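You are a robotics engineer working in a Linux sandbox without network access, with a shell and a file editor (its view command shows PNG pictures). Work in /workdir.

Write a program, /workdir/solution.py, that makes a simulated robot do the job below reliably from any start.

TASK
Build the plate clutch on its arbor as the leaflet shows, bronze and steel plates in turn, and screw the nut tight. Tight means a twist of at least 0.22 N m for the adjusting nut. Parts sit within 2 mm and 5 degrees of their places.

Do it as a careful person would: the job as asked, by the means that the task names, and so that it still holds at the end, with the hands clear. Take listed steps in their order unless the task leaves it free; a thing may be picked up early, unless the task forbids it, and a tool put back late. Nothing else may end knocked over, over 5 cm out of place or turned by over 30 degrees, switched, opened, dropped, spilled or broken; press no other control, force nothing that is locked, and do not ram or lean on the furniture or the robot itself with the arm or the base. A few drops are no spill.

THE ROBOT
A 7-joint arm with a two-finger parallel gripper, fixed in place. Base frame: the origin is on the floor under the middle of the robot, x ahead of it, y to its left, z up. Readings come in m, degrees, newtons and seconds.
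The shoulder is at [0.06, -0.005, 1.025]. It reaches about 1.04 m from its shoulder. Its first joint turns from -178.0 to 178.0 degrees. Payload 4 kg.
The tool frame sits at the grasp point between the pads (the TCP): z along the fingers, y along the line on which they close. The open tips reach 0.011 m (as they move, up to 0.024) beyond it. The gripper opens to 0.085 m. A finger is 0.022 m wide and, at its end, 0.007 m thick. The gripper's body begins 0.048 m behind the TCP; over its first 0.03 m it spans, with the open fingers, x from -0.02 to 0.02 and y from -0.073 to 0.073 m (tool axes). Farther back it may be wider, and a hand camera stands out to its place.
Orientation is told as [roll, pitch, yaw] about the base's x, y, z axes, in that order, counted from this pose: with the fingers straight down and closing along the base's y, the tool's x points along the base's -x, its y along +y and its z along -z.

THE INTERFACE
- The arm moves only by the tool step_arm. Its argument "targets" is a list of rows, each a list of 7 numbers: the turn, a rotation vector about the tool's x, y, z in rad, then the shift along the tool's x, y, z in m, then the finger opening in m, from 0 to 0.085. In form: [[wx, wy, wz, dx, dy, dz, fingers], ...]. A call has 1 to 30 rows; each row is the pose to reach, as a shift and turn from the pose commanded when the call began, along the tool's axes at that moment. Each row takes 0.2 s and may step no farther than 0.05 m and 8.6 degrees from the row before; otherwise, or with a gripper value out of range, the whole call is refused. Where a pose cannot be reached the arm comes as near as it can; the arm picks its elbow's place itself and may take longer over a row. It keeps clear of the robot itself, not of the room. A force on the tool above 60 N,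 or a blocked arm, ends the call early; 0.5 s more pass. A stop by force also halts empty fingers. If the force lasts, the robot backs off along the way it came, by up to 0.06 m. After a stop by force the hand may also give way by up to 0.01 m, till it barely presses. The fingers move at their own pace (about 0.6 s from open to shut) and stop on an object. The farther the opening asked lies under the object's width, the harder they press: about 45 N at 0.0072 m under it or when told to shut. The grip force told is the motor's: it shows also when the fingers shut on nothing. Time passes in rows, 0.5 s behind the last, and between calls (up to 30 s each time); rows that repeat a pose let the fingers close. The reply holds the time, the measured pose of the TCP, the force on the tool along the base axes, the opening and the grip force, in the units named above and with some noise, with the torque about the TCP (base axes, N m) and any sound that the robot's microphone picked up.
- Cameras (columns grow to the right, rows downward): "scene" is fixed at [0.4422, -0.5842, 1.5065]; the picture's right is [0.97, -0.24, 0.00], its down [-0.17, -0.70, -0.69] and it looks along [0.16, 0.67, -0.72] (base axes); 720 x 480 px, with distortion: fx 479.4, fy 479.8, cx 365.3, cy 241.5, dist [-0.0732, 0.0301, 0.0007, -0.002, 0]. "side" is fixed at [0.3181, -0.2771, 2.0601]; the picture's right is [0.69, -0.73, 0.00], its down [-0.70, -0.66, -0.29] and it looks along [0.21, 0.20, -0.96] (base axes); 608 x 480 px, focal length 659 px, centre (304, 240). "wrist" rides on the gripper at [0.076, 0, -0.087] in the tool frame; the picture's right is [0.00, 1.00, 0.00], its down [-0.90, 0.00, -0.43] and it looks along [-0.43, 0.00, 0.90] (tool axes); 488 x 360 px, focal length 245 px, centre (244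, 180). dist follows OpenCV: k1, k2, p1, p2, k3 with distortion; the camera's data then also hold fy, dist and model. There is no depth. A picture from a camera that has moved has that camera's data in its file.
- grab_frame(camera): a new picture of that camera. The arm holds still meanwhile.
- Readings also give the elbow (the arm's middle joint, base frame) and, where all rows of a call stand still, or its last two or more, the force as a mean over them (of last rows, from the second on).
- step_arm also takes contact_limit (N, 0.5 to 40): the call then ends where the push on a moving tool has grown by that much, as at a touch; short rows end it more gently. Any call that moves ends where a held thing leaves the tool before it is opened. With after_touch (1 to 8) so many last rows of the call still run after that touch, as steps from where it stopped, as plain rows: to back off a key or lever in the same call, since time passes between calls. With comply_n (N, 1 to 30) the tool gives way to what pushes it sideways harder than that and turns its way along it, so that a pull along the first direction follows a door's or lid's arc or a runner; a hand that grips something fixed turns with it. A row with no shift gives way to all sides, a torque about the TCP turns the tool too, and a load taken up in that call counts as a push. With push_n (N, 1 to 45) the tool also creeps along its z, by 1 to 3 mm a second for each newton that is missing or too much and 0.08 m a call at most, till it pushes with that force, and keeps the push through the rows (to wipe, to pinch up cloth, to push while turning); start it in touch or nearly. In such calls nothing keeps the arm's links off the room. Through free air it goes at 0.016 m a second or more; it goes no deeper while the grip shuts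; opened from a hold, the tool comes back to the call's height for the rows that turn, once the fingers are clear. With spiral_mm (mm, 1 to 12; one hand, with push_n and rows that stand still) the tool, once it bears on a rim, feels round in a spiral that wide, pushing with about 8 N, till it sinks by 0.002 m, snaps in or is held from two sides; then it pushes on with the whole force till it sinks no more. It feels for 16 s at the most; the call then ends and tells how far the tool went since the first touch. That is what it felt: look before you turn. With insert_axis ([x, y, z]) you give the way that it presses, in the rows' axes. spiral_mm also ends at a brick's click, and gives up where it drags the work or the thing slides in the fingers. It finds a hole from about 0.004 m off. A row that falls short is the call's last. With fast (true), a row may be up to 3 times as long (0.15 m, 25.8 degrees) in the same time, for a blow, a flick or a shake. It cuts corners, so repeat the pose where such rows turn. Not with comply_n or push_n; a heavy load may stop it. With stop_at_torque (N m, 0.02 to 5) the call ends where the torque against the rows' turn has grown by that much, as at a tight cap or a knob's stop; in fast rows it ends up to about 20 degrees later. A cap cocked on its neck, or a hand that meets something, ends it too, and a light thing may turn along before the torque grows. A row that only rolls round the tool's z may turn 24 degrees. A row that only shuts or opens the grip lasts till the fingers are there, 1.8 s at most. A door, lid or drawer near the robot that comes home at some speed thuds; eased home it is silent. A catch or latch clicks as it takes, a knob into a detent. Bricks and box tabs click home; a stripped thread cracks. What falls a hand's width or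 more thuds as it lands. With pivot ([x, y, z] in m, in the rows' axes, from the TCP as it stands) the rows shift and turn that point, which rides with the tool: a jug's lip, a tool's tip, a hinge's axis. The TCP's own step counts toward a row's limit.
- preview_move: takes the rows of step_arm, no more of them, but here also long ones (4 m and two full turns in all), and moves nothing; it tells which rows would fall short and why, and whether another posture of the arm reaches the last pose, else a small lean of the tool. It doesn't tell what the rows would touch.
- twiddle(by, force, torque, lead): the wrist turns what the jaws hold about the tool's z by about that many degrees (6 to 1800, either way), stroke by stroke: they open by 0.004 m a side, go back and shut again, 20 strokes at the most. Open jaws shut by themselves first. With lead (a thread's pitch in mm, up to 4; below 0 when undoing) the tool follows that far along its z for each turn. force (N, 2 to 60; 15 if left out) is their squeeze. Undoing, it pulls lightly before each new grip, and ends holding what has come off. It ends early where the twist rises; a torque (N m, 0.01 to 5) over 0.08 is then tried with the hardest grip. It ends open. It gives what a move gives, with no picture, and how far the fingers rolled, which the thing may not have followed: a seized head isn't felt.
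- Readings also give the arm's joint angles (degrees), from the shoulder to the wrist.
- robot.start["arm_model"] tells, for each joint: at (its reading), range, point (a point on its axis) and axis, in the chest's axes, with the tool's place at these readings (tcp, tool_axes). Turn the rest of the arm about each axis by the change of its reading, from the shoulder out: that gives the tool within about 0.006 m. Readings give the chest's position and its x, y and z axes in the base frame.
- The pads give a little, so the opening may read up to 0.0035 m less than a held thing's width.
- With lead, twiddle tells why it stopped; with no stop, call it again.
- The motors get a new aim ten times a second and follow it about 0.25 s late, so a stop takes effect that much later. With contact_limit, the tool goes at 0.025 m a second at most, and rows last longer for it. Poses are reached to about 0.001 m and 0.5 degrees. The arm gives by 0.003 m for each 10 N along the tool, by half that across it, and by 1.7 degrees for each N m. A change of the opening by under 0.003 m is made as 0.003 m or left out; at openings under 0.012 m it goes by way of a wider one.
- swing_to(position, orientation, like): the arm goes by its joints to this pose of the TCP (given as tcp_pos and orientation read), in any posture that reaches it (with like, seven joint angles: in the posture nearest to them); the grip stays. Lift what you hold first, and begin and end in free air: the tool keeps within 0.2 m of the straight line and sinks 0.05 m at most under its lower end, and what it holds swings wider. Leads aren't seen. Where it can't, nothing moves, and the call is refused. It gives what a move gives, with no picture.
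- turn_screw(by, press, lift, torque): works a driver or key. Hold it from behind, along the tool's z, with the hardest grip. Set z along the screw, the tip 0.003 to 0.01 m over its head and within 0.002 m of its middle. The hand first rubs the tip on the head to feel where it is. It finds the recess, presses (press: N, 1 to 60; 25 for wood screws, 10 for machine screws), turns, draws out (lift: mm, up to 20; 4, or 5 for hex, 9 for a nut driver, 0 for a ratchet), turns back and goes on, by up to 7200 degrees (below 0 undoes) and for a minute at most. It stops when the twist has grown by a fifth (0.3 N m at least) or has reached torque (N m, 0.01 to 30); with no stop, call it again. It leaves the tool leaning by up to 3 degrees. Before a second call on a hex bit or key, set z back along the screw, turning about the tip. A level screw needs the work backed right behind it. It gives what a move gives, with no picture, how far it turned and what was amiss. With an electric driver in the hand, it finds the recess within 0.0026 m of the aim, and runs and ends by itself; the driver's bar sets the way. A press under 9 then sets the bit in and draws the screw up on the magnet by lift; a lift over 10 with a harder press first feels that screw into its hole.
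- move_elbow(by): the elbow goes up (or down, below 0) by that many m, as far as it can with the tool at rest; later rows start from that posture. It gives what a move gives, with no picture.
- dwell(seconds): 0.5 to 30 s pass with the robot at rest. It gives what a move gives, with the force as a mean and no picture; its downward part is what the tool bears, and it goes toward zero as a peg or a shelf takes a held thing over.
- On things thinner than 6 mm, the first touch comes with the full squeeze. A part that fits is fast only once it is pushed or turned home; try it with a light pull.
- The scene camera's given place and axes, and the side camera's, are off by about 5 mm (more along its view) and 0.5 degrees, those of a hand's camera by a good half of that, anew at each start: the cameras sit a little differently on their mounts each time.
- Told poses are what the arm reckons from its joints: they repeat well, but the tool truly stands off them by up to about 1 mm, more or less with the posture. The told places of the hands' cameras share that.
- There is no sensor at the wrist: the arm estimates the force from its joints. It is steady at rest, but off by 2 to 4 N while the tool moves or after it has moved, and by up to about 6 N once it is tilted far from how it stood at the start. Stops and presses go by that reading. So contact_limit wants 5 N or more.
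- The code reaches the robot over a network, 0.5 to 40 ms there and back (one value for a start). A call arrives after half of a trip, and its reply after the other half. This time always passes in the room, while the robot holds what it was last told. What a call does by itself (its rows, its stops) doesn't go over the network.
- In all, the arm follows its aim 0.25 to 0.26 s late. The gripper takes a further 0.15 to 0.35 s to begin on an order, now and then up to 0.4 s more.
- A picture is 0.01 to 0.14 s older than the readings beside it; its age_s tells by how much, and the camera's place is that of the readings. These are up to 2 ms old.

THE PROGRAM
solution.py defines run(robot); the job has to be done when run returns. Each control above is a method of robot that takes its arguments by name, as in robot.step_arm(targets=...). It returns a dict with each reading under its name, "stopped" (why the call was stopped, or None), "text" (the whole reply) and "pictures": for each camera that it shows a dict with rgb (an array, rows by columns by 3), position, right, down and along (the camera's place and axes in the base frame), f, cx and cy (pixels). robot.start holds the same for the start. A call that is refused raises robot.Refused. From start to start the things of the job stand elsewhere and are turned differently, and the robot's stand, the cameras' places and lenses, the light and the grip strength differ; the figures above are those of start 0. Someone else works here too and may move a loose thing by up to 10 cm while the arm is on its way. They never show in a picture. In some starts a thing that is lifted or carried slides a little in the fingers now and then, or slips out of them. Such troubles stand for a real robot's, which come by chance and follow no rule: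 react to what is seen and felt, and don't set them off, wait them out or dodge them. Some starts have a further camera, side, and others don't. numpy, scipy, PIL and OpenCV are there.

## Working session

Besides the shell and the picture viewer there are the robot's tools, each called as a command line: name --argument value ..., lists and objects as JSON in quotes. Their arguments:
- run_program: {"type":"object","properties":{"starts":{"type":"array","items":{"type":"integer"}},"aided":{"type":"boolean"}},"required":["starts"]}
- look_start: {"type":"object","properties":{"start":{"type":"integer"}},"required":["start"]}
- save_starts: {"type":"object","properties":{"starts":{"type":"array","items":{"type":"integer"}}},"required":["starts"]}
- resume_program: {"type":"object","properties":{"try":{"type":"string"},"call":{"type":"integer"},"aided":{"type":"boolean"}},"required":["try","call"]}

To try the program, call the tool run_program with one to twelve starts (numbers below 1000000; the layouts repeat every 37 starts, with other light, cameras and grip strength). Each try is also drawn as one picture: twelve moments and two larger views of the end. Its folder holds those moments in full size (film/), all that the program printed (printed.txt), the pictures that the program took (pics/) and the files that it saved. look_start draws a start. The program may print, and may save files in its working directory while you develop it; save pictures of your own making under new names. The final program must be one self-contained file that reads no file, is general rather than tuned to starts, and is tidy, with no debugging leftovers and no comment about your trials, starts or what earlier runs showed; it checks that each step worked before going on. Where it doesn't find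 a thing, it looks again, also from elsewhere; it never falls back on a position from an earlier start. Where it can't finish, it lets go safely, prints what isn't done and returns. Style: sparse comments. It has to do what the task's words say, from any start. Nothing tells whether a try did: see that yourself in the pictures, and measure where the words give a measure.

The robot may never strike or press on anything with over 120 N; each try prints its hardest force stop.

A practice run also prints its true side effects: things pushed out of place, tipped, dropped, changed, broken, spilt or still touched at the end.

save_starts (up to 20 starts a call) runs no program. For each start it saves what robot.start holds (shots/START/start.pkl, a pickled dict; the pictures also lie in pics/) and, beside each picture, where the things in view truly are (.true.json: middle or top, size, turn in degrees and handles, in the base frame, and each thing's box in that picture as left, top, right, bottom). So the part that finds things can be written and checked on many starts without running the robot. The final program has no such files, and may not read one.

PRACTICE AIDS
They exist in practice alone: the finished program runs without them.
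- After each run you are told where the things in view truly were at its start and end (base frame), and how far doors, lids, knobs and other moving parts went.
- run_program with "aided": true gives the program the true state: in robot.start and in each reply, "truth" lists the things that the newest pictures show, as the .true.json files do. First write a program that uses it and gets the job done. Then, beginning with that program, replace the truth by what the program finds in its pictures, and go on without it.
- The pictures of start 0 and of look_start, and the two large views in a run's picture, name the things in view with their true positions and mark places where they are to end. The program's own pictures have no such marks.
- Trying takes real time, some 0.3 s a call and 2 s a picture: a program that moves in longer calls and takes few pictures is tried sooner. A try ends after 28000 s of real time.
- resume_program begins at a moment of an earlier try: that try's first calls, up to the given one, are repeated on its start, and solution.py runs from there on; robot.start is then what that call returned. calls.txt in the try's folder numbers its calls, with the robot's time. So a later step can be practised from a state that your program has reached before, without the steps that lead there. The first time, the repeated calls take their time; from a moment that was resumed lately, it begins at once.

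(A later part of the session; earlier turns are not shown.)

run_program --starts '[82,83,84,85,86,87,88,89,90,91,92,93]' --aided true

```text
start 82: the program ran to its end; ended at 695 s after 494 calls; force stops 0; side effects: none; picture: runs/054_start82/film.png
truly, at the start (base frame, m): clutch washer middle [0.588, 0.13, 0.761], turned -90.0 degrees; clutch drum middle [0.759, -0.048, 0.762], turned 33.0 degrees; clutch hub middle [0.569, -0.048, 0.756], turned -7.0 degrees; bronze clutch plate middle [0.68, 0.15, 0.761], turned -90.0 degrees; steel clutch plate middle [0.68, -0.34, 0.761], turned -73.0 degrees; bronze clutch plate middle [0.68, 0.058, 0.761], turned -68.0 degrees; steel clutch plate middle [0.68, -0.425, 0.761], turned -39.0 degrees; bronze clutch plate middle [0.772, 0.15, 0.761], turned -46.0 degrees; steel clutch plate middle [0.77, -0.34, 0.761], turned -5.0 degrees; bronze clutch plate middle [0.772, 0.058, 0.761], turned -24.0 degrees; pressure plate middle [0.63, -0.156, 0.745], turned 102.0 degrees; thrust collar middle [0.77, -0.425, 0.761], turned -90.0 degrees; adjusting nut middle [0.613, -0.246, 0.747], turned 166.0 degrees
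truly, at the end (base frame, m): clutch washer middle [0.725, -0.14, 0.764], turned -90.0 degrees; clutch drum middle [0.725, -0.14, 0.788], turned 90.0 degrees; clutch hub middle [0.725, -0.14, 0.794], turned -30.0 degrees; bronze clutch plate middle [0.725, -0.141, 0.788], turned -90.0 degrees; steel clutch plate middle [0.725, -0.14, 0.784], turned -91.0 degrees; bronze clutch plate middle [0.726, -0.14, 0.78], turned -90.0 degrees; steel clutch plate middle [0.725, -0.14, 0.792], turned -31.0 degrees; bronze clutch plate middle [0.725, -0.14, 0.804], turned -90.0 degrees; steel clutch plate middle [0.725, -0.14, 0.8], turned 30.0 degrees; bronze clutch plate middle [0.725, -0.14, 0.796], turned -90.0 degrees; pressure plate middle [0.726, -0.14, 0.811], turned 89.0 degrees; thrust collar middle [0.725, -0.14, 0.818], turned -76.0 degrees; adjusting nut middle [0.725, -0.14, 0.828], turned -4.0 degrees; clutch leaflet middle [0.965, -0.149, 0.873], turned -84.0 degrees
The clutch is built and its nut is tight.

start 83: the program ran to its end; ended at 657 s after 463 calls; force stops 0; side effects: none; picture: runs/054_start83/film.png
truly, at the start (base frame, m): clutch washer middle [0.538, 0.23, 0.761], turned -90.0 degrees; clutch drum middle [0.787, -0.043, 0.762], turned 67.0 degrees; clutch hub middle [0.586, 0.038, 0.756], turned -39.0 degrees; bronze clutch plate middle [0.63, 0.25, 0.761], turned -90.0 degrees; steel clutch plate middle [0.63, -0.24, 0.761], turned -73.0 degrees; bronze clutch plate middle [0.63, 0.158, 0.761], turned -68.0 degrees; steel clutch plate middle [0.63, -0.325, 0.761], turned -39.0 degrees; bronze clutch plate middle [0.722, 0.25, 0.761], turned -46.0 degrees; steel clutch plate middle [0.72, -0.24, 0.761],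 turned -5.0 degrees; bronze clutch plate middle [0.722, 0.158, 0.761], turned -24.0 degrees; pressure plate middle [0.641, -0.124, 0.745], turned -60.0 degrees; thrust collar middle [0.72, -0.325, 0.761], turned -90.0 degrees; adjusting nut middle [0.528, -0.336, 0.747], turned 6.0 degrees
truly, at the end (base frame, m): clutch washer middle [0.675, -0.04, 0.764], turned -90.0 degrees; clutch drum middle [0.675, -0.04, 0.788], turned 90.0 degrees; clutch hub middle [0.675, -0.04, 0.794], turned -30.0 degrees; bronze clutch plate middle [0.676, -0.04, 0.788], turned -90.0 degrees; steel clutch plate middle [0.675, -0.041, 0.784], turned -90.0 degrees; bronze clutch plate middle [0.675, -0.04, 0.78], turned -90.0 degrees; steel clutch plate middle [0.675, -0.04, 0.792], turned -30.0 degrees; bronze clutch plate middle [0.675, -0.04, 0.804], turned -90.0 degrees; steel clutch plate middle [0.675, -0.041, 0.8], turned -31.0 degrees; bronze clutch plate middle [0.675, -0.04, 0.796], turned -1.0 degrees; pressure plate middle [0.675, -0.04, 0.811], turned 29.0 degrees; thrust collar middle [0.675, -0.04, 0.818], turned -90.0 degrees; adjusting nut middle [0.675, -0.04, 0.828], turned -140.0 degrees; clutch leaflet middle [0.985, -0.083, 0.873], turned -100.0 degrees
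The clutch is built and its nut is tight.

start 84: the program ran to its end; ended at 700 s after 492 calls; force stops 0; side effects: none; picture: runs/054_start84/film.png
truly, at the start (base frame, m): clutch washer middle [0.438, 0.13, 0.761], turned -90.0 degrees; clutch drum middle [0.418, -0.211, 0.762], turned 156.0 degrees; clutch hub middle [0.719, 0.038, 0.756], turned 165.0 degrees; bronze clutch plate middle [0.53, 0.15, 0.761], turned -90.0 degrees; steel clutch plate middle [0.53, -0.34, 0.761], turned -73.0 degrees; bronze clutch plate middle [0.53, 0.058, 0.761], turned -68.0 degrees; steel clutch plate middle [0.53, -0.425, 0.761], turned -39.0 degrees; bronze clutch plate middle [0.622, 0.15, 0.761], turned -46.0 degrees; steel clutch plate middle [0.62, -0.34, 0.761], turned -5.0 degrees; bronze clutch plate middle [0.622, 0.058, 0.761], turned -24.0 degrees; pressure plate middle [0.553, -0.033, 0.745], turned -89.0 degrees; thrust collar middle [0.62, -0.425, 0.761], turned -90.0 degrees; adjusting nut middle [0.694, -0.42, 0.747], turned 93.0 degrees
truly, at the end (base frame, m): clutch washer middle [0.575, -0.14, 0.764], turned -90.0 degrees; clutch drum middle [0.575, -0.14, 0.788], turned -180.0 degrees; clutch hub middle [0.575, -0.14, 0.794], turned -90.0 degrees; bronze clutch plate middle [0.576, -0.139, 0.788], turned -90.0 degrees; steel clutch plate middle [0.575, -0.14, 0.784], turned -90.0 degrees; bronze clutch plate middle [0.575, -0.139, 0.78], turned -90.0 degrees; steel clutch plate middle [0.575, -0.141, 0.792], turned -30.0 degrees; bronze clutch plate middle [0.575, -0.141, 0.804], turned -90.0 degrees; steel clutch plate middle [0.575, -0.14, 0.8], turned -30.0 degrees; bronze clutch plate middle [0.575, -0.139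, 0.796], turned 0.0 degrees; pressure plate middle [0.575, -0.14, 0.811], turned -90.0 degrees; thrust collar middle [0.575, -0.14, 0.818], turned -90.0 degrees; adjusting nut middle [0.575, -0.14, 0.828], turned 4.0 degrees; clutch leaflet middle [0.866, -0.204, 0.873], turned -84.0 degrees
The clutch is built and its nut is tight.

start 85: the program ran to its end; ended at 911 s after 611 calls; force stops 0; side effects: none; picture: runs/054_start85/film.png
truly, at the start (base frame, m): clutch washer middle [0.538, 0.18, 0.761], turned -90.0 degrees; clutch drum middle [0.541, -0.162, 0.762], turned -122.0 degrees; clutch hub middle [0.621, 0.031, 0.756], turned 178.0 degrees; bronze clutch plate middle [0.63, 0.2, 0.761], turned -90.0 degrees; steel clutch plate middle [0.63, -0.29, 0.761], turned -73.0 degrees; bronze clutch plate middle [0.63, 0.108, 0.761], turned -68.0 degrees; steel clutch plate middle [0.63, -0.375, 0.761], turned -39.0 degrees; bronze clutch plate middle [0.722, 0.2, 0.761], turned -46.0 degrees; steel clutch plate middle [0.72, -0.29, 0.761], turned -5.0 degrees; bronze clutch plate middle [0.722, 0.108, 0.761], turned -24.0 degrees; pressure plate middle [0.498, -0.046, 0.745], turned -47.0 degrees; thrust collar middle [0.72, -0.375, 0.761], turned -90.0 degrees; adjusting nut middle [0.548, -0.265, 0.747], turned 159.0 degrees
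truly, at the end (base frame, m): clutch washer middle [0.675, -0.09, 0.764], turned -90.0 degrees; clutch drum middle [0.675, -0.09, 0.788], turned -90.0 degrees; clutch hub middle [0.675, -0.09, 0.794], turned -90.0 degrees; bronze clutch plate middle [0.675, -0.091, 0.788], turned -91.0 degrees; steel clutch plate middle [0.675, -0.09, 0.784], turned -90.0 degrees; bronze clutch plate middle [0.675, -0.09, 0.78], turned -90.0 degrees; steel clutch plate middle [0.675, -0.09, 0.792], turned -30.0 degrees; bronze clutch plate middle [0.675, -0.09, 0.804], turned -91.0 degrees; steel clutch plate middle [0.675, -0.09, 0.8], turned 30.0 degrees; bronze clutch plate middle [0.675, -0.09, 0.796], turned -90.0 degrees; pressure plate middle [0.675, -0.09, 0.811], turned -30.0 degrees; thrust collar middle [0.675, -0.09, 0.818], turned -61.0 degrees; adjusting nut middle [0.675, -0.09, 0.828], turned 42.0 degrees; clutch leaflet middle [0.894, -0.027, 0.873], turned -86.0 degrees
drum: it slipped out of the fingers
drum: it slipped out of the fingers
drum: the fingers missed it
hub: it slipped out of the fingers
The clutch is built and its nut is tight.

start 86: the program ran to its end; ended at 771 s after 537 calls; force stops 0; side effects: none; picture: runs/054_start86/film.png
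truly, at the start (base frame, m): clutch washer middle [0.538, 0.13, 0.761], turned -90.0 degrees; clutch drum middle [0.646, -0.222, 0.762], turned -55.0 degrees; clutch hub middle [0.556, -0.058, 0.756], turned 22.0 degrees; bronze clutch plate middle [0.63, 0.15, 0.761], turned -90.0 degrees; steel clutch plate middle [0.63, -0.34, 0.761], turned -73.0 degrees; bronze clutch plate middle [0.63, 0.058, 0.761], turned -68.0 degrees; steel clutch plate middle [0.63, -0.425, 0.761], turned -39.0 degrees; bronze clutch plate middle [0.722, 0.15, 0.761], turned -46.0 degrees; steel clutch plate middle [0.72, -0.34, 0.761], turned -5.0 degrees; bronze clutch plate middle [0.722, 0.058, 0.761], turned -24.0 degrees; pressure plate middle [0.897, -0.34, 0.745], turned -135.0 degrees; thrust collar middle [0.72, -0.425, 0.761], turned -90.0 degrees; adjusting nut middle [0.513, -0.436, 0.747], turned -121.0 degrees
truly, at the end (base frame, m): clutch washer middle [0.675, -0.14, 0.764], turned -90.0 degrees; clutch drum middle [0.675, -0.14, 0.788], turned 0.0 degrees; clutch hub middle [0.675, -0.14, 0.794], turned 29.0 degrees; bronze clutch plate middle [0.676, -0.14, 0.788], turned -90.0 degrees; steel clutch plate middle [0.675, -0.14, 0.784], turned -90.0 degrees; bronze clutch plate middle [0.676, -0.14, 0.78], turned -90.0 degrees; steel clutch plate middle [0.675, -0.14, 0.792], turned -30.0 degrees; bronze clutch plate middle [0.675, -0.141, 0.804], turned -91.0 degrees; steel clutch plate middle [0.675, -0.14, 0.8], turned 29.0 degrees; bronze clutch plate middle [0.674, -0.14, 0.796], turned 0.0 degrees; pressure plate middle [0.675, -0.14, 0.811], turned 149.0 degrees; thrust collar middle [0.674, -0.14, 0.819], turned -77.0 degrees; adjusting nut middle [0.675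, -0.14, 0.828], turned 99.0 degrees; clutch leaflet middle [0.947, -0.026, 0.873], turned -84.0 degrees
pressure plate: it slipped out of the fingers
The clutch is built and its nut is tight.

start 87: the program ran to its end; ended at 772 s after 518 calls; force stops 0; side effects: none; picture: runs/054_start87/film.png
truly, at the start (base frame, m): clutch washer middle [0.538, 0.33, 0.761], turned -90.0 degrees; clutch drum middle [0.503, 0.007, 0.762], turned 150.0 degrees; clutch hub middle [0.633, -0.08, 0.756], turned -98.0 degrees; bronze clutch plate middle [0.63, 0.35, 0.761], turned -90.0 degrees; steel clutch plate middle [0.63, -0.14, 0.761], turned -73.0 degrees; bronze clutch plate middle [0.63, 0.258, 0.761], turned -68.0 degrees; steel clutch plate middle [0.63, -0.225, 0.761], turned -39.0 degrees; bronze clutch plate middle [0.722, 0.35, 0.761], turned -46.0 degrees; steel clutch plate middle [0.72, -0.14, 0.761], turned -5.0 degrees; bronze clutch plate middle [0.722, 0.258, 0.761], turned -24.0 degrees; pressure plate middle [0.78, 0.025, 0.745], turned -48.0 degrees; thrust collar middle [0.72, -0.225, 0.761], turned -90.0 degrees; adjusting nut middle [0.56, -0.094, 0.747], turned 54.0 degrees
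truly, at the end (base frame, m): clutch washer middle [0.675, 0.06, 0.764], turned -90.0 degrees; clutch drum middle [0.675, 0.06, 0.788], turned 90.0 degrees; clutch hub middle [0.675, 0.06, 0.794], turned -90.0 degrees; bronze clutch plate middle [0.675, 0.06, 0.788], turned -91.0 degrees; steel clutch plate middle [0.675, 0.06, 0.784], turned -89.0 degrees; bronze clutch plate middle [0.675, 0.06, 0.78], turned -90.0 degrees; steel clutch plate middle [0.676, 0.06, 0.792], turned -30.0 degrees; bronze clutch plate middle [0.675, 0.059, 0.796], turned -90.0 degrees; steel clutch plate middle [0.675, 0.06, 0.8], turned -30.0 degrees; bronze clutch plate middle [0.675, 0.06, 0.803], turned -1.0 degrees; pressure plate middle [0.675, 0.06, 0.811], turned -30.0 degrees; thrust collar middle [0.675, 0.06, 0.818], turned -90.0 degrees; adjusting nut middle [0.675, 0.06, 0.828], turned -80.0 degrees; clutch leaflet middle [0.946, 0.085, 0.873], turned -84.0 degrees
bronze plate: it slipped out of the fingers
The clutch is built and its nut is tight.

start 88: the program ran to its end; ended at 685 s after 479 calls; force stops 0; side effects: none; picture: runs/054_start88/film.png
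truly, at the start (base frame, m): clutch washer middle [0.538, 0.18, 0.761], turned -90.0 degrees; clutch drum middle [0.548, -0.099, 0.762], turned 74.0 degrees; clutch hub middle [0.492, -0.008, 0.756], turned 47.0 degrees; bronze clutch plate middle [0.63, 0.2, 0.761], turned -90.0 degrees; steel clutch plate middle [0.63, -0.29, 0.761], turned -73.0 degrees; bronze clutch plate middle [0.63, 0.108, 0.761], turned -68.0 degrees; steel clutch plate middle [0.63, -0.375, 0.761], turned -39.0 degrees; bronze clutch plate middle [0.722, 0.2, 0.761], turned -46.0 degrees; steel clutch plate middle [0.72, -0.29, 0.761], turned -5.0 degrees; bronze clutch plate middle [0.722, 0.108, 0.761], turned -24.0 degrees; pressure plate middle [0.545, -0.211, 0.745], turned -152.0 degrees; thrust collar middle [0.72, -0.375, 0.761], turned -90.0 degrees; adjusting nut middle [0.558, -0.333, 0.747], turned -68.0 degrees
truly, at the end (base frame, m): clutch washer middle [0.675, -0.09, 0.764], turned -90.0 degrees; clutch drum middle [0.675, -0.09, 0.788], turned 90.0 degrees; clutch hub middle [0.675, -0.09, 0.794], turned 30.0 degrees; bronze clutch plate middle [0.675, -0.09, 0.788], turned -90.0 degrees; steel clutch plate middle [0.675, -0.091, 0.784], turned -91.0 degrees; bronze clutch plate middle [0.675, -0.09, 0.78], turned -90.0 degrees; steel clutch plate middle [0.675, -0.09, 0.792], turned -30.0 degrees; bronze clutch plate middle [0.675, -0.09, 0.804], turned -90.0 degrees; steel clutch plate middle [0.675, -0.091, 0.8], turned 29.0 degrees; bronze clutch plate middle [0.675, -0.09, 0.796], turned -1.0 degrees; pressure plate middle [0.675, -0.09, 0.811], turned -151.0 degrees; thrust collar middle [0.675, -0.09, 0.818], turned -90.0 degrees; adjusting nut middle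 [0.675, -0.09, 0.828], turned 173.0 degrees; clutch leaflet middle [0.947, -0.135, 0.873], turned -85.0 degrees
The clutch is built and its nut is tight.

start 89: the program ran to its end; ended at 917 s after 621 calls; force stops 0; side effects: none; picture: runs/054_start89/film.png
truly, at the start (base frame, m): clutch washer middle [0.388, 0.48, 0.761], turned -90.0 degrees; clutch drum middle [0.385, 0.317, 0.762], turned 14.0 degrees; clutch hub middle [0.635, 0.2, 0.756], turned 160.0 degrees; bronze clutch plate middle [0.48, 0.5, 0.761], turned -90.0 degrees; steel clutch plate middle [0.48, 0.01, 0.761], turned -73.0 degrees; bronze clutch plate middle [0.48, 0.408, 0.761], turned -68.0 degrees; steel clutch plate middle [0.48, -0.075, 0.761], turned -39.0 degrees; bronze clutch plate middle [0.572, 0.5, 0.761], turned -46.0 degrees; steel clutch plate middle [0.57, 0.01, 0.761], turned -5.0 degrees; bronze clutch plate middle [0.572, 0.408, 0.761], turned -24.0 degrees; pressure plate middle [0.426, -0.193, 0.745], turned 133.0 degrees; thrust collar middle [0.57, -0.075, 0.761], turned -90.0 degrees; adjusting nut middle [0.702, -0.123, 0.747], turned 101.0 degrees
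truly, at the end (base frame, m): clutch washer middle [0.525, 0.21, 0.764], turned -89.0 degrees; clutch drum middle [0.525, 0.21, 0.788], turned 0.0 degrees; clutch hub middle [0.525, 0.21, 0.794], turned -150.0 degrees; bronze clutch plate middle [0.525, 0.21, 0.788], turned -91.0 degrees; steel clutch plate middle [0.525, 0.21, 0.784], turned -90.0 degrees; bronze clutch plate middle [0.525, 0.21, 0.78], turned -90.0 degrees; steel clutch plate middle [0.525, 0.21, 0.792], turned -30.0 degrees; bronze clutch plate middle [0.525, 0.21, 0.804], turned -91.0 degrees; steel clutch plate middle [0.525, 0.21, 0.8], turned -30.0 degrees; bronze clutch plate middle [0.525, 0.211, 0.796], turned 0.0 degrees; pressure plate middle [0.526, 0.21, 0.811], turned -31.0 degrees; thrust collar middle [0.525, 0.21, 0.818], turned -90.0 degrees; adjusting nut middle [0.525, 0.21, 0.828], turned -56.0 degrees; clutch leaflet middle [0.802, 0.187, 0.873], turned -79.0 degrees
drum: it slipped out of the fingers
The clutch is built and its nut is tight.

start 90: the program ran to its end; ended at 666 s after 477 calls; force stops 0; side effects: none; picture: runs/054_start90/film.png
truly, at the start (base frame, m): clutch washer middle [0.488, 0.33, 0.761], turned -90.0 degrees; clutch drum middle [0.518, -0.057, 0.762], turned -72.0 degrees; clutch hub middle [0.495, 0.046, 0.756], turned -115.0 degrees; bronze clutch plate middle [0.58, 0.35, 0.761], turned -90.0 degrees; steel clutch plate middle [0.58, -0.14, 0.761], turned -73.0 degrees; bronze clutch plate middle [0.58, 0.258, 0.761], turned -68.0 degrees; steel clutch plate middle [0.58, -0.225, 0.761], turned -39.0 degrees; bronze clutch plate middle [0.672, 0.35, 0.761], turned -46.0 degrees; steel clutch plate middle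 [0.67, -0.14, 0.761], turned -5.0 degrees; bronze clutch plate middle [0.672, 0.258, 0.761], turned -24.0 degrees; pressure plate middle [0.768, -0.221, 0.745], turned 176.0 degrees; thrust collar middle [0.67, -0.225, 0.761], turned -90.0 degrees; adjusting nut middle [0.604, -0.276, 0.747], turned 40.0 degrees
truly, at the end (base frame, m): clutch washer middle [0.625, 0.06, 0.764], turned -90.0 degrees; clutch drum middle [0.625, 0.06, 0.788], turned -90.0 degrees; clutch hub middle [0.625, 0.06, 0.794], turned -91.0 degrees; bronze clutch plate middle [0.626, 0.06, 0.788], turned -90.0 degrees; steel clutch plate middle [0.625, 0.06, 0.784], turned -90.0 degrees; bronze clutch plate middle [0.625, 0.06, 0.78], turned -90.0 degrees; steel clutch plate middle [0.625, 0.06, 0.792], turned -31.0 degrees; bronze clutch plate middle [0.625, 0.06, 0.804], turned -90.0 degrees; steel clutch plate middle [0.625, 0.06, 0.8], turned -30.0 degrees; bronze clutch plate middle [0.625, 0.06, 0.796], turned -90.0 degrees; pressure plate middle [0.625, 0.06, 0.811], turned -91.0 degrees; thrust collar middle [0.625, 0.06, 0.818], turned -91.0 degrees; adjusting nut middle [0.625, 0.06, 0.828], turned -167.0 degrees; clutch leaflet middle [0.905, 0.145, 0.873], turned -75.0 degrees
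The clutch is built and its nut is tight.

start 91: the program ran to its end; ended at 713 s after 504 calls; force stops 0; side effects: none; picture: runs/054_start91/film.png
truly, at the start (base frame, m): clutch washer middle [0.538, 0.18, 0.761], turned -90.0 degrees; clutch drum middle [0.563, -0.05, 0.762], turned 17.0 degrees; clutch hub middle [0.551, -0.275, 0.756], turned 156.0 degrees; bronze clutch plate middle [0.63, 0.2, 0.761], turned -90.0 degrees; steel clutch plate middle [0.63, -0.29, 0.761], turned -73.0 degrees; bronze clutch plate middle [0.63, 0.108, 0.761], turned -68.0 degrees; steel clutch plate middle [0.63, -0.375, 0.761], turned -39.0 degrees; bronze clutch plate middle [0.722, 0.2, 0.761], turned -46.0 degrees; steel clutch plate middle [0.72, -0.29, 0.761], turned -5.0 degrees; bronze clutch plate middle [0.722, 0.108, 0.761], turned -24.0 degrees; pressure plate middle [0.79, -0.459, 0.745], turned 172.0 degrees; thrust collar middle [0.72, -0.375, 0.761], turned -90.0 degrees; adjusting nut middle [0.69, -0.001, 0.747], turned 29.0 degrees
truly, at the end (base frame, m): clutch washer middle [0.675, -0.09, 0.764], turned -90.0 degrees; clutch drum middle [0.675, -0.09, 0.788], turned 0.0 degrees; clutch hub middle [0.675, -0.09, 0.794], turned 150.0 degrees; bronze clutch plate middle [0.675, -0.09, 0.788], turned -90.0 degrees; steel clutch plate middle [0.675, -0.09, 0.784], turned -90.0 degrees; bronze clutch plate middle [0.675, -0.09, 0.78], turned -90.0 degrees; steel clutch plate middle [0.675, -0.09, 0.792], turned -29.0 degrees; bronze clutch plate middle [0.676, -0.09, 0.804], turned -90.0 degrees; steel clutch plate middle [0.675, -0.09, 0.8], turned 30.0 degrees; bronze clutch plate middle [0.675, -0.089, 0.796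], turned 0.0 degrees; pressure plate middle [0.675, -0.09, 0.811], turned -90.0 degrees; thrust collar middle [0.675, -0.089, 0.818], turned -60.0 degrees; adjusting nut middle [0.675, -0.09, 0.828], turned -132.0 degrees; clutch leaflet middle [0.977, -0.149, 0.873], turned -88.0 degrees
The clutch is built and its nut is tight.

start 92: the program ran to its end; ended at 712 s after 494 calls; force stops 0; side effects: none; picture: runs/054_start92/film.png
truly, at the start (base frame, m): clutch washer middle [0.438, 0.43, 0.761], turned -90.0 degrees; clutch drum middle [0.587, 0.242, 0.762], turned 4.0 degrees; clutch hub middle [0.447, 0.156, 0.756], turned 119.0 degrees; bronze clutch plate middle [0.53, 0.45, 0.761], turned -90.0 degrees; steel clutch plate middle [0.53, -0.04, 0.761], turned -73.0 degrees; bronze clutch plate middle [0.53, 0.358, 0.761], turned -68.0 degrees; steel clutch plate middle [0.53, -0.125, 0.761], turned -39.0 degrees; bronze clutch plate middle [0.622, 0.45, 0.761], turned -46.0 degrees; steel clutch plate middle [0.62, -0.04, 0.761], turned -5.0 degrees; bronze clutch plate middle [0.622, 0.358, 0.761], turned -24.0 degrees; pressure plate middle [0.619, 0.084, 0.745], turned -28.0 degrees; thrust collar middle [0.62, -0.125, 0.761], turned -90.0 degrees; adjusting nut middle [0.682, -0.203, 0.747], turned -172.0 degrees
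truly, at the end (base frame, m): clutch washer middle [0.575, 0.16, 0.764], turned -91.0 degrees; clutch drum middle [0.575, 0.16, 0.788], turned -90.0 degrees; clutch hub middle [0.575, 0.16, 0.794], turned 89.0 degrees; bronze clutch plate middle [0.575, 0.16, 0.788], turned -90.0 degrees; steel clutch plate middle [0.576, 0.16, 0.784], turned -90.0 degrees; bronze clutch plate middle [0.575, 0.159, 0.78], turned -90.0 degrees; steel clutch plate middle [0.575, 0.16, 0.792], turned -30.0 degrees; bronze clutch plate middle [0.575, 0.16, 0.804], turned -90.0 degrees; steel clutch plate middle [0.575, 0.16, 0.8], turned -31.0 degrees; bronze clutch plate middle [0.575, 0.16, 0.796], turned 0.0 degrees; pressure plate middle [0.576, 0.159, 0.811], turned 29.0 degrees; thrust collar middle [0.575, 0.16, 0.818], turned -90.0 degrees; adjusting nut middle [0.575, 0.16, 0.828], turned 141.0 degrees; clutch leaflet middle [0.851, 0.222, 0.873], turned -96.0 degrees
The clutch is built and its nut is tight.

start 93: the program ran to its end; ended at 701 s after 491 calls; force stops 0; side effects: none; picture: runs/054_start93/film.png
truly, at the start (base frame, m): clutch washer middle [0.438, 0.18, 0.761], turned -90.0 degrees; clutch drum middle [0.67, -0.106, 0.762], turned 32.0 degrees; clutch hub middle [0.384, -0.233, 0.756], turned -98.0 degrees; bronze clutch plate middle [0.53, 0.2, 0.761], turned -90.0 degrees; steel clutch plate middle [0.53, -0.29, 0.761], turned -73.0 degrees; bronze clutch plate middle [0.53, 0.108, 0.761], turned -68.0 degrees; steel clutch plate middle [0.53, -0.375, 0.761], turned -39.0 degrees; bronze clutch plate middle [0.622, 0.2, 0.761], turned -46.0 degrees; steel clutch plate middle [0.62, -0.29, 0.761], turned -5.0 degrees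; bronze clutch plate middle [0.622, 0.108, 0.761], turned -24.0 degrees; pressure plate middle [0.418, -0.453, 0.745], turned 95.0 degrees; thrust collar middle [0.62, -0.375, 0.761], turned -90.0 degrees; adjusting nut middle [0.548, -0.172, 0.747], turned -87.0 degrees
truly, at the end (base frame, m): clutch washer middle [0.575, -0.09, 0.764], turned -89.0 degrees; clutch drum middle [0.575, -0.09, 0.788], turned 0.0 degrees; clutch hub middle [0.575, -0.09, 0.794], turned -30.0 degrees; bronze clutch plate middle [0.575, -0.091, 0.788], turned -90.0 degrees; steel clutch plate middle [0.575, -0.09, 0.784], turned -90.0 degrees; bronze clutch plate middle [0.575, -0.091, 0.78], turned -90.0 degrees; steel clutch plate middle [0.575, -0.09, 0.792], turned -30.0 degrees; bronze clutch plate middle [0.575, -0.09, 0.804], turned -90.0 degrees; steel clutch plate middle [0.575, -0.09, 0.8], turned 30.0 degrees; bronze clutch plate middle [0.575, -0.09, 0.796], turned 0.0 degrees; pressure plate middle [0.575, -0.09, 0.811], turned 29.0 degrees; thrust collar middle [0.575, -0.091, 0.818], turned -60.0 degrees; adjusting nut middle [0.575, -0.09, 0.828], turned 110.0 degrees; clutch leaflet middle [0.851, -0.158, 0.873], turned -98.0 degrees
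hub: it slipped out of the fingers
The clutch is built and its nut is tight.
```

```bash
cd /workdir; python3 lg.py 054 | cut -c1-210
```

```text
== 054_start82
steel  grip #25 score 0.87  moved [-6.5, 1.1, -0.0] [-0.1, -0.0, -1.8] err [-1.7, -1.0, -2.2] yaw -0.9 tilt 0.3/2
steel  ASIDE [640.2, -38.5, 739.0]
grip 33.1 twiddle 900.0 806.0! press idle -0.08 [-3.0] 80.7/0.17x5/[-3.0] 80.5/0.19x6/[-4.0] 80.5/0.16x6/[-4.0]
== 054_start83
grip 24.8 twiddle 900.0 778.0?778.0 it turns too hard, or the strokes slip, at about 0.34  press idle 0.07 [-117.0] 81.0/0.34x7/[-132.0] 80.5/0.35x6/[-140.0]
== 054_start84
hub grip #19 score 0.47  moved [1.7, 0.3, 0.0] [-0.0, -0.0, 0.4] err [1.8, 0.1, 3.0] yaw -0.5 tilt 0.1/0
adjust ASIDE [466.3, -134.1, 738.9]
grip 22.8 twiddle 930.0 710.0?710.0 it turns too hard, or the strokes slip, at about 0.35  press idle -0.09 [31.0] 80.6/0.29x7/[4.0] 80.5/0.06x6/[4.0]
== 054_start85
drum stop:  row 4: the held thing left the tool 95 p[540.0, -162.5, 860.1] h58 l0 F[-0.3, 0.8, 0.4] o0.0
survey 22 0.7395 [674.4, -89.9, 739.5] -0.3 [('ste 12
drum EXAMINE #23 drum ( (0.64), [539.3, -160.9, 739.5], 'err [-0.7, 1.1, 0.0] yaw 0.2 tilt 0.0/0')
drum stop:  row 4: the held thing left the tool 157 p[539.9, -160.9, 860.5] h60 l0 F[0.5, -0.4, -0.2] o18.0
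survey 31 0.7395 [674.4, -89.9, 739.5] -0.3 [('ste 12
drum EXAMINE #32 drum ( (0.62), [537.3, -162.5, 739.5], 'err [-0.7, 1.5, 0.0] yaw -0.3 tilt 0.0/0')
drum MISHAP in pick the fingers missed it t210 p[538.5, -164.5, 763.8] h61 l0 F[0.5, 1.7, 6.3] o0.0
survey 40 0.7395 [674.4, -89.9, 739.5] -0.3 [('ste 12
drum EXAMINE #41 drum ( (0.64), [586.7, -127.9, 739.5], 'err [-0.3, 1.1, 0.0] yaw -0.4 tilt 0.0/0')
hub stop:  row 4: the held thing left the tool 301 p[619.8, 32.4, 877.8] h26 l0 F[0.2, 1.4, 0.2] o0.0
survey 53 0.7395 [674.4, -89.9, 739.5] -0.3 [('ste 11
hub EXAMINE #54 hub ( (0.54), [579.6, 84.6, 739.5], 'err [-1.4, 0.6, -0.5] yaw 0.0 tilt 0.0/180')
hub #55 score 0.49 grip 28.3 t340 p[579.4, 85.4, 777.4] h14 l0 F[0.7, 0.3, 1.2] o22.0 J [14, 47, 8, 89, -9, 45
grip 27.8 twiddle 910.0 818.0 180.0 press idle -0.02 [42.0] 80.2/0.13x3/[42.0] 80.1/0.23x5/[42.0] 80.4/0.33x5/[42.0]
== 054_start86
survey 12 0.7392000000000001 [675.0, -140.4, 739.2 14
pressu ASIDE [543.0, -206.4, 739.2]
pressu stop:  row 6: the held thing left the tool 401 p[543.2, -208.0, 782.5] h0 l0 F[-1.0, 0.0, -0.4] o34.8
pressu stop:  row 1: the held thing left the tool 402 p[543.1, -208.0, 782.9] h0 l0 F[-0.9, 0.1, -0.4] o0.0
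survey 52 0.7392000000000001 [675.0, -140.4, 739.2 4
pressu EXAMINE #53 pressure plate ( (0.72), [543.3, -207.9, 739.2], 'err [0.3, -0.9, -0.3] yaw -0.7 tilt 0.0/0')
grip 22.4 twiddle 910.0 818.0 180.0 press idle -0.17 [107.0] 80.5/0.07x7/[99.0] 80.6/0.06x5/[99.0] 80.6/0.08x6/[99.0]
== 054_start87
drum grip #16 score 0.66  moved [-1.7, -0.7, 4.5] [-1.1, 2.1, 1.9] err [-0.4, 0.1, 0.8] yaw -0.3 tilt 2.1/2
bronze stop:  row 1: the held thing left the tool 288 p[717.5, 257.5, 856.2] h-24 l3 F[1.3, -0.7, -0.9] o4.4
survey 41 0.7392000000000001 [674.8, 60.5, 739.2]  6
bronze EXAMINE #42 bronze plate ( (0.71), [721.8, 350.7, 758.2], 'err [-0.2, 0.7, -0.8] yaw -0.2 tilt 0.0/0')
bronze EXAMINE #50 bronze plate ( (0.58), [720.7, 238.4, 756.5], 'err [0.6, 1.3, -0.9] yaw -5.2 tilt 34.3/36')
grip 24.7 twiddle 900.0 860.0 180.0 press idle -0.05 [-69.0] 80.7/0.27x6/[-78.0] 80.7/0.25x5/[-80.0] 80.5/0.18x4/[-80.0]
== 054_start88
grip 33.3 twiddle 910.0 802.0! press idle -0.00 [174.0] 80.6/0.27x2/[174.0] 80.6/0.29x5/[174.0] 80.7/0.25x5/[173.0]
== 054_start89
drum stop:  row 4: the held thing left the tool 96 p[384.9, 316.9, 861.1] h14 l0 F[0.0, -1.3, 0.2] o46.0
survey 22 0.7397 [524.6, 210.1, 739.7] -0.3 [('ste 12
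drum EXAMINE #23 drum ( (0.54), [384.5, 317.7, 739.7], 'err [-0.5, 0.7, 0.2] yaw -1.6 tilt 0.0/0')
hub ASIDE [416.6, 216.1, 739.7]
steel  SPIRAL  row 3: it sank and bears again, or is held from two sides 365 p[523.0, 207.3, 829.7] h1 l1 F[-0.3, -0.9, 1.7] o45.2
steel  lower False h 70.6 seat 50 t366 p[523.2, 207.2, 829.8] h1 l1 F[0.5, -0.8, 0.9] o45.2
steel  grip #43 score 0.79  moved [5.0, -0.3, 0.1] [-0.0, 0.2, -1.1] err [-0.0, 0.2, -0.2] yaw -0.3 tilt 0.2/2
steel  ASIDE [416.6, 144.1, 739.7]
steel  grip #46 score 0.83  moved [3.3, 0.1, -0.0] [-0.0, -0.0, 0.1] err [0.5, 0.2, 0.5] yaw -0.3 tilt 0.1/1
adjust ASIDE [416.6, 216.1, 739.7]
grip 36.7 twiddle 900.0 780.0! press idle -0.02 [-56.0] 80.3/0.00x0/[-56.0] 80.4/0.32x2/[-56.0] 80.4/0.40x3/[-56.0] 80.2/0.26x5/[-56.0] 80.4/0.30x1/[-56.0] 80.4/0.31x5/[-56.0]
== 054_start90
grip 25.4 twiddle 900.0 900.0 press idle 0.06 [-156.0] 80.6/0.41x6/[-166.0] 80.6/0.37x5/[-167.0] 80.5/0.45x6/[-167.0]
== 054_start91
bronze grip #40 score 0.84  moved [-0.4, 0.4, -0.1] [0.1, -0.2, 0.2] err [-2.2, -0.2, -1.0] yaw -0.7 tilt 0.2/0
pressu ASIDE [565.4, -156.5, 739.5]
thrust sink False [0.0, 1.4, -0.2] [0.1, 0.1, -0.0]
grip 35.0 twiddle 910.0 763.0! press idle 0.06 [-131.0] 80.7/0.28x6/[-132.0] 80.5/0.31x6/[-132.0] 80.6/0.36x6/[-132.0]
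== 054_start92
adjust ASIDE [467.2, 165.4, 739.6]
grip 40.6 twiddle 900.0 744.0! press idle 0.12 [148.0] 80.6/0.41x3/[148.0] 80.7/0.30x7/[148.0] 80.8/0.49x7/[141.0]
== 054_start93
hub stop:  row 1: the held thing left the tool 131 p[384.4, -232.5, 797.2] h-8 l0 F[0.0, -0.6, 0.9] o0.0
survey 26 0.7397 [575.3, -90.7, 739.7] 0.1 [('ste' 11
hub EXAMINE #27 hub ( (0.57), [389.9, -236.3, 739.7], 'err [-0.1, -0.3, -0.3] yaw -1.8 tilt 0.0/0')
grip 21.2 twiddle 930.0 710.0?710.0 it turns too hard, or the strokes slip, at about 0.29  press idle 0.03 [146.0] 80.6/0.37x7/[119.0] 80.7/0.38x7/[110.0]
sink sd [0.37 0.39 0.46 0.18 0.18 0.18] mean [ 0.01  0.   -0.12  0.02  0.    0.01]
```

```bash
cd /workdir && ls runs | cut -c1-3 | uniq -c | awk '{printf "%s:%s ",$2,$1}'; echo; grep -l -i "twiddle\|stop_at_torque" *.py; for r in runs/0[0-3]*; do if grep -q -i "torque\|twist" $r/printed.txt 2>/dev/null; then echo $r $(wc -l < $r/printed.txt); fi; done | head -40
```

```text
003:1 004:1 005:1 006:1 007:1 008:1 009:1 010:6 011:1 012:1 013:1 014:1 015:1 016:1 017:1 018:1 019:6 020:3 021:10 022:3 023:1 024:1 025:10 026:1 027:1 028:1 029:1 030:8 031:1 032:1 033:1 034:12 035:1 036:1 037:1 038:6 039:1 040:1 041:12 042:1 043:1 044:8 045:1 046:1 047:12 048:1 049:1 050:1 051:12 052:1 053:1 054:12 
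lg.py
solution.py
tail_i.py
tail_log.py
tail_r.py
runs/008_start0 16
runs/011_start7 6
runs/039_start33 19
```

```bash
cd /workdir && grep -n twiddle runs/054_start92/calls.txt runs/054_start86/calls.txt runs/054_start93/calls.txt; cat ex1.py | head -50; awk '/INSTALL adjust/,0' runs/054_start86/log.txt | cut -c1-150
```

```text
runs/054_start92/calls.txt:413:413 550.3 s twiddle
runs/054_start92/calls.txt:418:418 640.4 s twiddle
runs/054_start86/calls.txt:445:445 598.7 s twiddle
runs/054_start86/calls.txt:450:450 681.4 s twiddle
runs/054_start86/calls.txt:452:452 695.7 s twiddle
runs/054_start93/calls.txt:425:425 578.2 s twiddle
runs/054_start93/calls.txt:430:430 645.6 s twiddle

def run(robot):
    job = Job(robot); arm = job.arm; arm.fingers = robot.start['opening']
    def rep():
        r = robot.grab_frame(camera='wrist')
        t = [t for t in r['truth'] if t['name'] == 'steel clutch plate' and abs(t['centre'][1] + .03) < .06 and t['centre'][0] < .69]
        return np.array(t[0]['centre']), t[0]['tilt']
    c, _ = rep(); arm.move(arm.goal.raised(.06), .062)
    for lean in (0, 6, 12, 21, 30, 42):
        out = []
        for dx in (-1.7, 0, 1.7):
            s = Sighting(STEEL, level(c[0], c[1] + dx * MM, .7391), 1)
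            g = grasp_pose(s, .7391, 70, lean)
            arm.move(g.raised(.03), .062); arm.move(g.raised(.012)); arm.move(g, step=.005); arm.align(g)
            arm.grip(0.0); o = arm.reply['opening']
            arm.move(g.raised(.02), step=.007); arm.move(g.raised(.021)); c2, tilt = rep()
            out.append((round(o * 1000, 1), round(arm.reply['opening'] * 1000, 1), round(c2[2] * 1000), tilt))
            arm.move(g.raised(.001), step=.007); arm.grip(.062); arm.move(g.raised(.03)); c, _ = rep()
        print(lean, out)
INSTALL adjusting nut
adjusting nut #60 score 0.85 grip 22.4 t506 p[513.6, -436.6, 765.8] h30 l0 F[-0.8, 0.9, -0.1] o34.1 J [-45, 59, -2, 62, 2, 58, 73]
  grip #61 score 0.76  moved [0.6, 0.6, -0.0] [-0.0, -0.0, 0.0] err [0.5, -0.3, -0.9] yaw 0.0 tilt 0.2/1
    sink False [-0.2, -0.5, -0.5] [-0.0, -0.5, -0.1]
    stop: stopped in row 4: the force on the tool changed by as much as was aske t517 p[675.0, -139.8, 854.1] h-0 l0 F[-1.0, -1.0, 0.9] o34.1
      by swivel None t518 p[674.7, -140.7, 851.7] h45 l0 F[-1.5, 2.4, 1.3] o34.1
      by swivel None t525 p[676.1, -139.4, 850.4] h-160 l0 F[0.5, 0.7, 3.3] o34.1
    stop: stopped in row 6: the force on the tool changed by as much as was aske t526 p[676.1, -139.4, 850.4] h-160 l0 F[1.5, -0.8, 0.4] o34.1
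  twiddle 910.0 None t599 p[675.6, -139.8, 851.1] h170 l1 F[-0.6, 1.0, -0.1] o50.9
  twiddle 818.0 None t681 p[675.3, -139.8, 848.5] h-98 l1 F[-1.2, 0.1, -0.5] o50.4
  twiddle 180.0 None t696 p[675.9, -139.9, 848.0] h-180 l0 F[-0.9, -0.6, -0.5] o51.1
  inspect #62 (0.77, [0.0, -0.4, 0.0], -0.4, 'err [0.0, -0.7, -0.3] yaw 0.0 tilt 0.0/0')
  idle -0.17 [107.0]
    sink False [-0.8, -0.4, -0.1] [0.0, -0.4, 0.1]
    stop: stopped in row 3: the force on the tool changed by as much as was aske t719 p[674.4, -141.2, 859.3] h20 l0 F[0.3, 0.6, 0.8] o20.4
      by None [0.2, 1.0, -21.9] -0.1 t721 p[674.6, -141.7, 859.2] h20 l0 F[-11.0, 0.8, 30.8] o21.6
      by None [-4.6, 1.1, -28.9] -0.14 t722 p[674.2, -141.1, 859.2] h20 l1 F[-5.9, 0.1, 38.6] o22.3
      by None [-6.8, 1.4, -30.3] -0.1 t723 p[674.2, -141.2, 859.3] h20 l1 F[-2.2, -0.9, 38.7] o22.1
      by None [-6.8, 1.0, -30.1] -0.16 t724 p[674.1, -141.1, 859.2] h20 l1 F[-2.4, -0.6, 38.9] o22.1
      by None [-7.0, 1.0, -30.3] -0.09 t725 p[674.1, -141.2, 859.3] h20 l1 F[-1.6, -0.1, 38.6] o21.6
      by None [-5.1, 1.3, -30.3] 0.17 t725 p[673.5, -140.8, 859.2] h16 l1 F[-7.0, -0.1, 39.8] o21.6
      by None [-3.5, 1.6, -30.8] 0.17 t726 p[673.5, -140.8, 859.2] h13 l1 F[-10.8, 0.9, 41.7] o21.1
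      by None [-2.2, 1.8, -30.9] 0.14 t727 p[673.8, -140.7, 859.2] h8 l1 F[-13.1, 0.4, 42.7] o21.1
      by None [-2.1, 2.5, -30.8] 0.08 t728 p[674.9, -141.1, 859.1] h4 l1 F[-15.2, 0.9, 41.4] o21.6
      by None [-2.9, 3.4, -30.6] -0.08 t728 p[675.9, -141.5, 858.9] h0 l1 F[-12.8, -0.4, 42.2] o22.1
      by None [-4.8, 3.9, -30.4] -0.1 t729 p[677.0, -141.0, 858.8] h-4 l2 F[-8.6, -2.3, 40.7] o22.1
      by None [-7.0, 5.0, -30.4] 0.1 t730 p[677.6, -141.8, 859.2] h-8 l2 F[-0.7, -4.1, 35.5] o22.1
      by None [-9.0, 5.7, -29.3] 0.18 t730 p[678.3, -142.0, 859.1] h-12 l2 F[1.5, -5.7, 35.3] o22.1
    stop: stopped in row 5: the held thing left the tool; the commanded pose is  t732 p[676.7, -139.5, 863.5] h-12 l1 F[-0.5, -0.9, -0.3] o19.2
  press h 80.5 twist 0.07x7 yaw [99.0] t733 p[676.9, -139.7, 874.3] h-12 l1 F[0.3, -0.5, -1.4] o19.2
    sink False [-0.1, 0.1, -0.1] [-0.0, -0.2, 0.3]
    stop: stopped in row 3: the force on the tool changed by as much as was aske t739 p[675.2, -140.5, 859.3] h20 l0 F[-1.8, 0.8, 0.0] o19.2
      by None [-0.4, 1.1, -22.7] -0.2 t741 p[675.2, -141.0, 859.3] h20 l0 F[-11.0, 1.9, 29.7] o20.4
      by None [-5.0, 1.1, -30.2] -0.23 t742 p[674.7, -139.9, 859.1] h20 l1 F[-5.7, 1.9, 37.8] o21.1
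      by None [-6.4, 1.7, -30.1] -0.26 t743 p[674.5, -139.6, 859.0] h20 l1 F[-3.7, 1.0, 37.2] o22.1
      by None [-6.8, 2.0, -30.2] -0.23 t744 p[674.5, -139.5, 859.0] h20 l1 F[-3.4, 0.8, 36.9] o22.3
      by None [-6.8, 2.3, -30.1] -0.21 t744 p[674.2, -139.5, 859.0] h20 l2 F[-1.9, 0.3, 36.4] o22.8
      by None [-5.4, 1.4, -30.5] 0.08 t745 p[674.2, -139.6, 859.0] h17 l1 F[-5.0, -0.1, 39.3] o22.1
      by None [-5.2, 1.3, -30.7] 0.01 t746 p[675.1, -140.3, 859.0] h13 l1 F[-7.3, 1.1, 40.3] o22.1
      by None [-5.9, 2.4, -30.4] 0.0 t746 p[676.0, -141.6, 858.8] h9 l1 F[-5.1, 0.1, 40.1] o22.3
      by None [-7.0, 3.1, -30.2] 0.14 t747 p[676.6, -141.4, 858.9] h4 l2 F[-3.4, -1.1, 37.3] o22.1
      by None [-8.6, 4.2, -29.8] 0.05 t748 p[677.5, -141.9, 858.9] h1 l2 F[0.1, -2.2, 36.1] o22.1
      by None [-10.1, 4.3, -29.3] 0.11 t748 p[678.0, -141.3, 859.2] h-4 l2 F[2.1, -2.8, 33.9] o21.6
    stop: stopped in row 5: the held thing left the tool; the commanded pose is  t750 p[675.2, -139.8, 860.8] h-4 l2 F[-1.4, -1.0, -1.7] o19.2
  press h 80.6 twist 0.06x5 yaw [99.0] t751 p[674.9, -139.7, 874.2] h-4 l2 F[-1.1, 0.1, -1.4] o19.2
    sink False [-0.7, -0.6, -0.1] [-0.1, -0.1, -0.2]
    stop: stopped in row 3: the force on the tool changed by as much as was aske t757 p[674.4, -141.2, 859.3] h20 l0 F[-0.2, -0.7, 0.8] o19.2
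      by None [0.2, 1.0, -21.0] -0.18 t759 p[674.8, -141.9, 859.2] h20 l0 F[-11.5, 0.1, 30.2] o20.9
      by None [-4.5, 1.3, -27.5] -0.2 t760 p[674.5, -141.6, 859.3] h20 l1 F[-6.7, -0.5, 36.0] o20.4
      by None [-6.7, 1.1, -30.1] -0.23 t761 p[674.2, -141.1, 859.2] h20 l1 F[-3.1, -1.0, 38.5] o21.1
      by None [-7.0, 1.0, -30.2] -0.23 t761 p[674.1, -141.0, 859.2] h20 l1 F[-3.0, -0.8, 38.2] o21.6
      by None [-7.2, 1.1, -30.1] -0.24 t762 p[674.1, -141.0, 859.2] h20 l1 F[-3.0, -0.9, 38.1] o21.6
      by None [-6.0, 1.8, -30.4] 0.06 t763 p[674.1, -141.2, 859.2] h17 l1 F[-6.6, 1.1, 39.4] o21.1
      by None [-5.4, 2.5, -30.4] 0.07 t763 p[674.6, -141.2, 859.1] h12 l1 F[-8.4, -0.4, 40.9] o21.6
      by None [-5.6, 3.7, -30.3] 0.04 t764 p[675.3, -141.6, 859.0] h8 l2 F[-6.9, -1.4, 39.1] o21.6
      by None [-6.6, 4.5, -30.0] 0.06 t765 p[676.3, -141.5, 858.9] h4 l2 F[-5.1, -2.4, 39.2] o21.6
      by None [-8.2, 5.2, -29.6] 0.03 t766 p[677.1, -141.4, 858.9] h0 l2 F[-1.5, -3.3, 37.5] o22.1
      by None [-9.9, 5.9, -29.2] 0.16 t766 p[677.6, -141.7, 859.1] h-4 l2 F[2.2, -4.2, 35.6] o22.1
      by None [-11.4, 6.9, -28.4] 0.11 t767 p[678.0, -142.2, 859.2] h-8 l2 F[5.7, -5.9, 33.6] o22.1
    stop: stopped in row 5: the held thing left the tool; the commanded pose is  t768 p[676.2, -140.0, 864.2] h-8 l2 F[-1.6, 0.7, -0.1] o19.2
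  press h 80.6 twist 0.08x6 yaw [99.0] t769 p[676.2, -140.2, 873.8] h-8 l2 F[-0.5, -0.3, -0.7] o19.2
```

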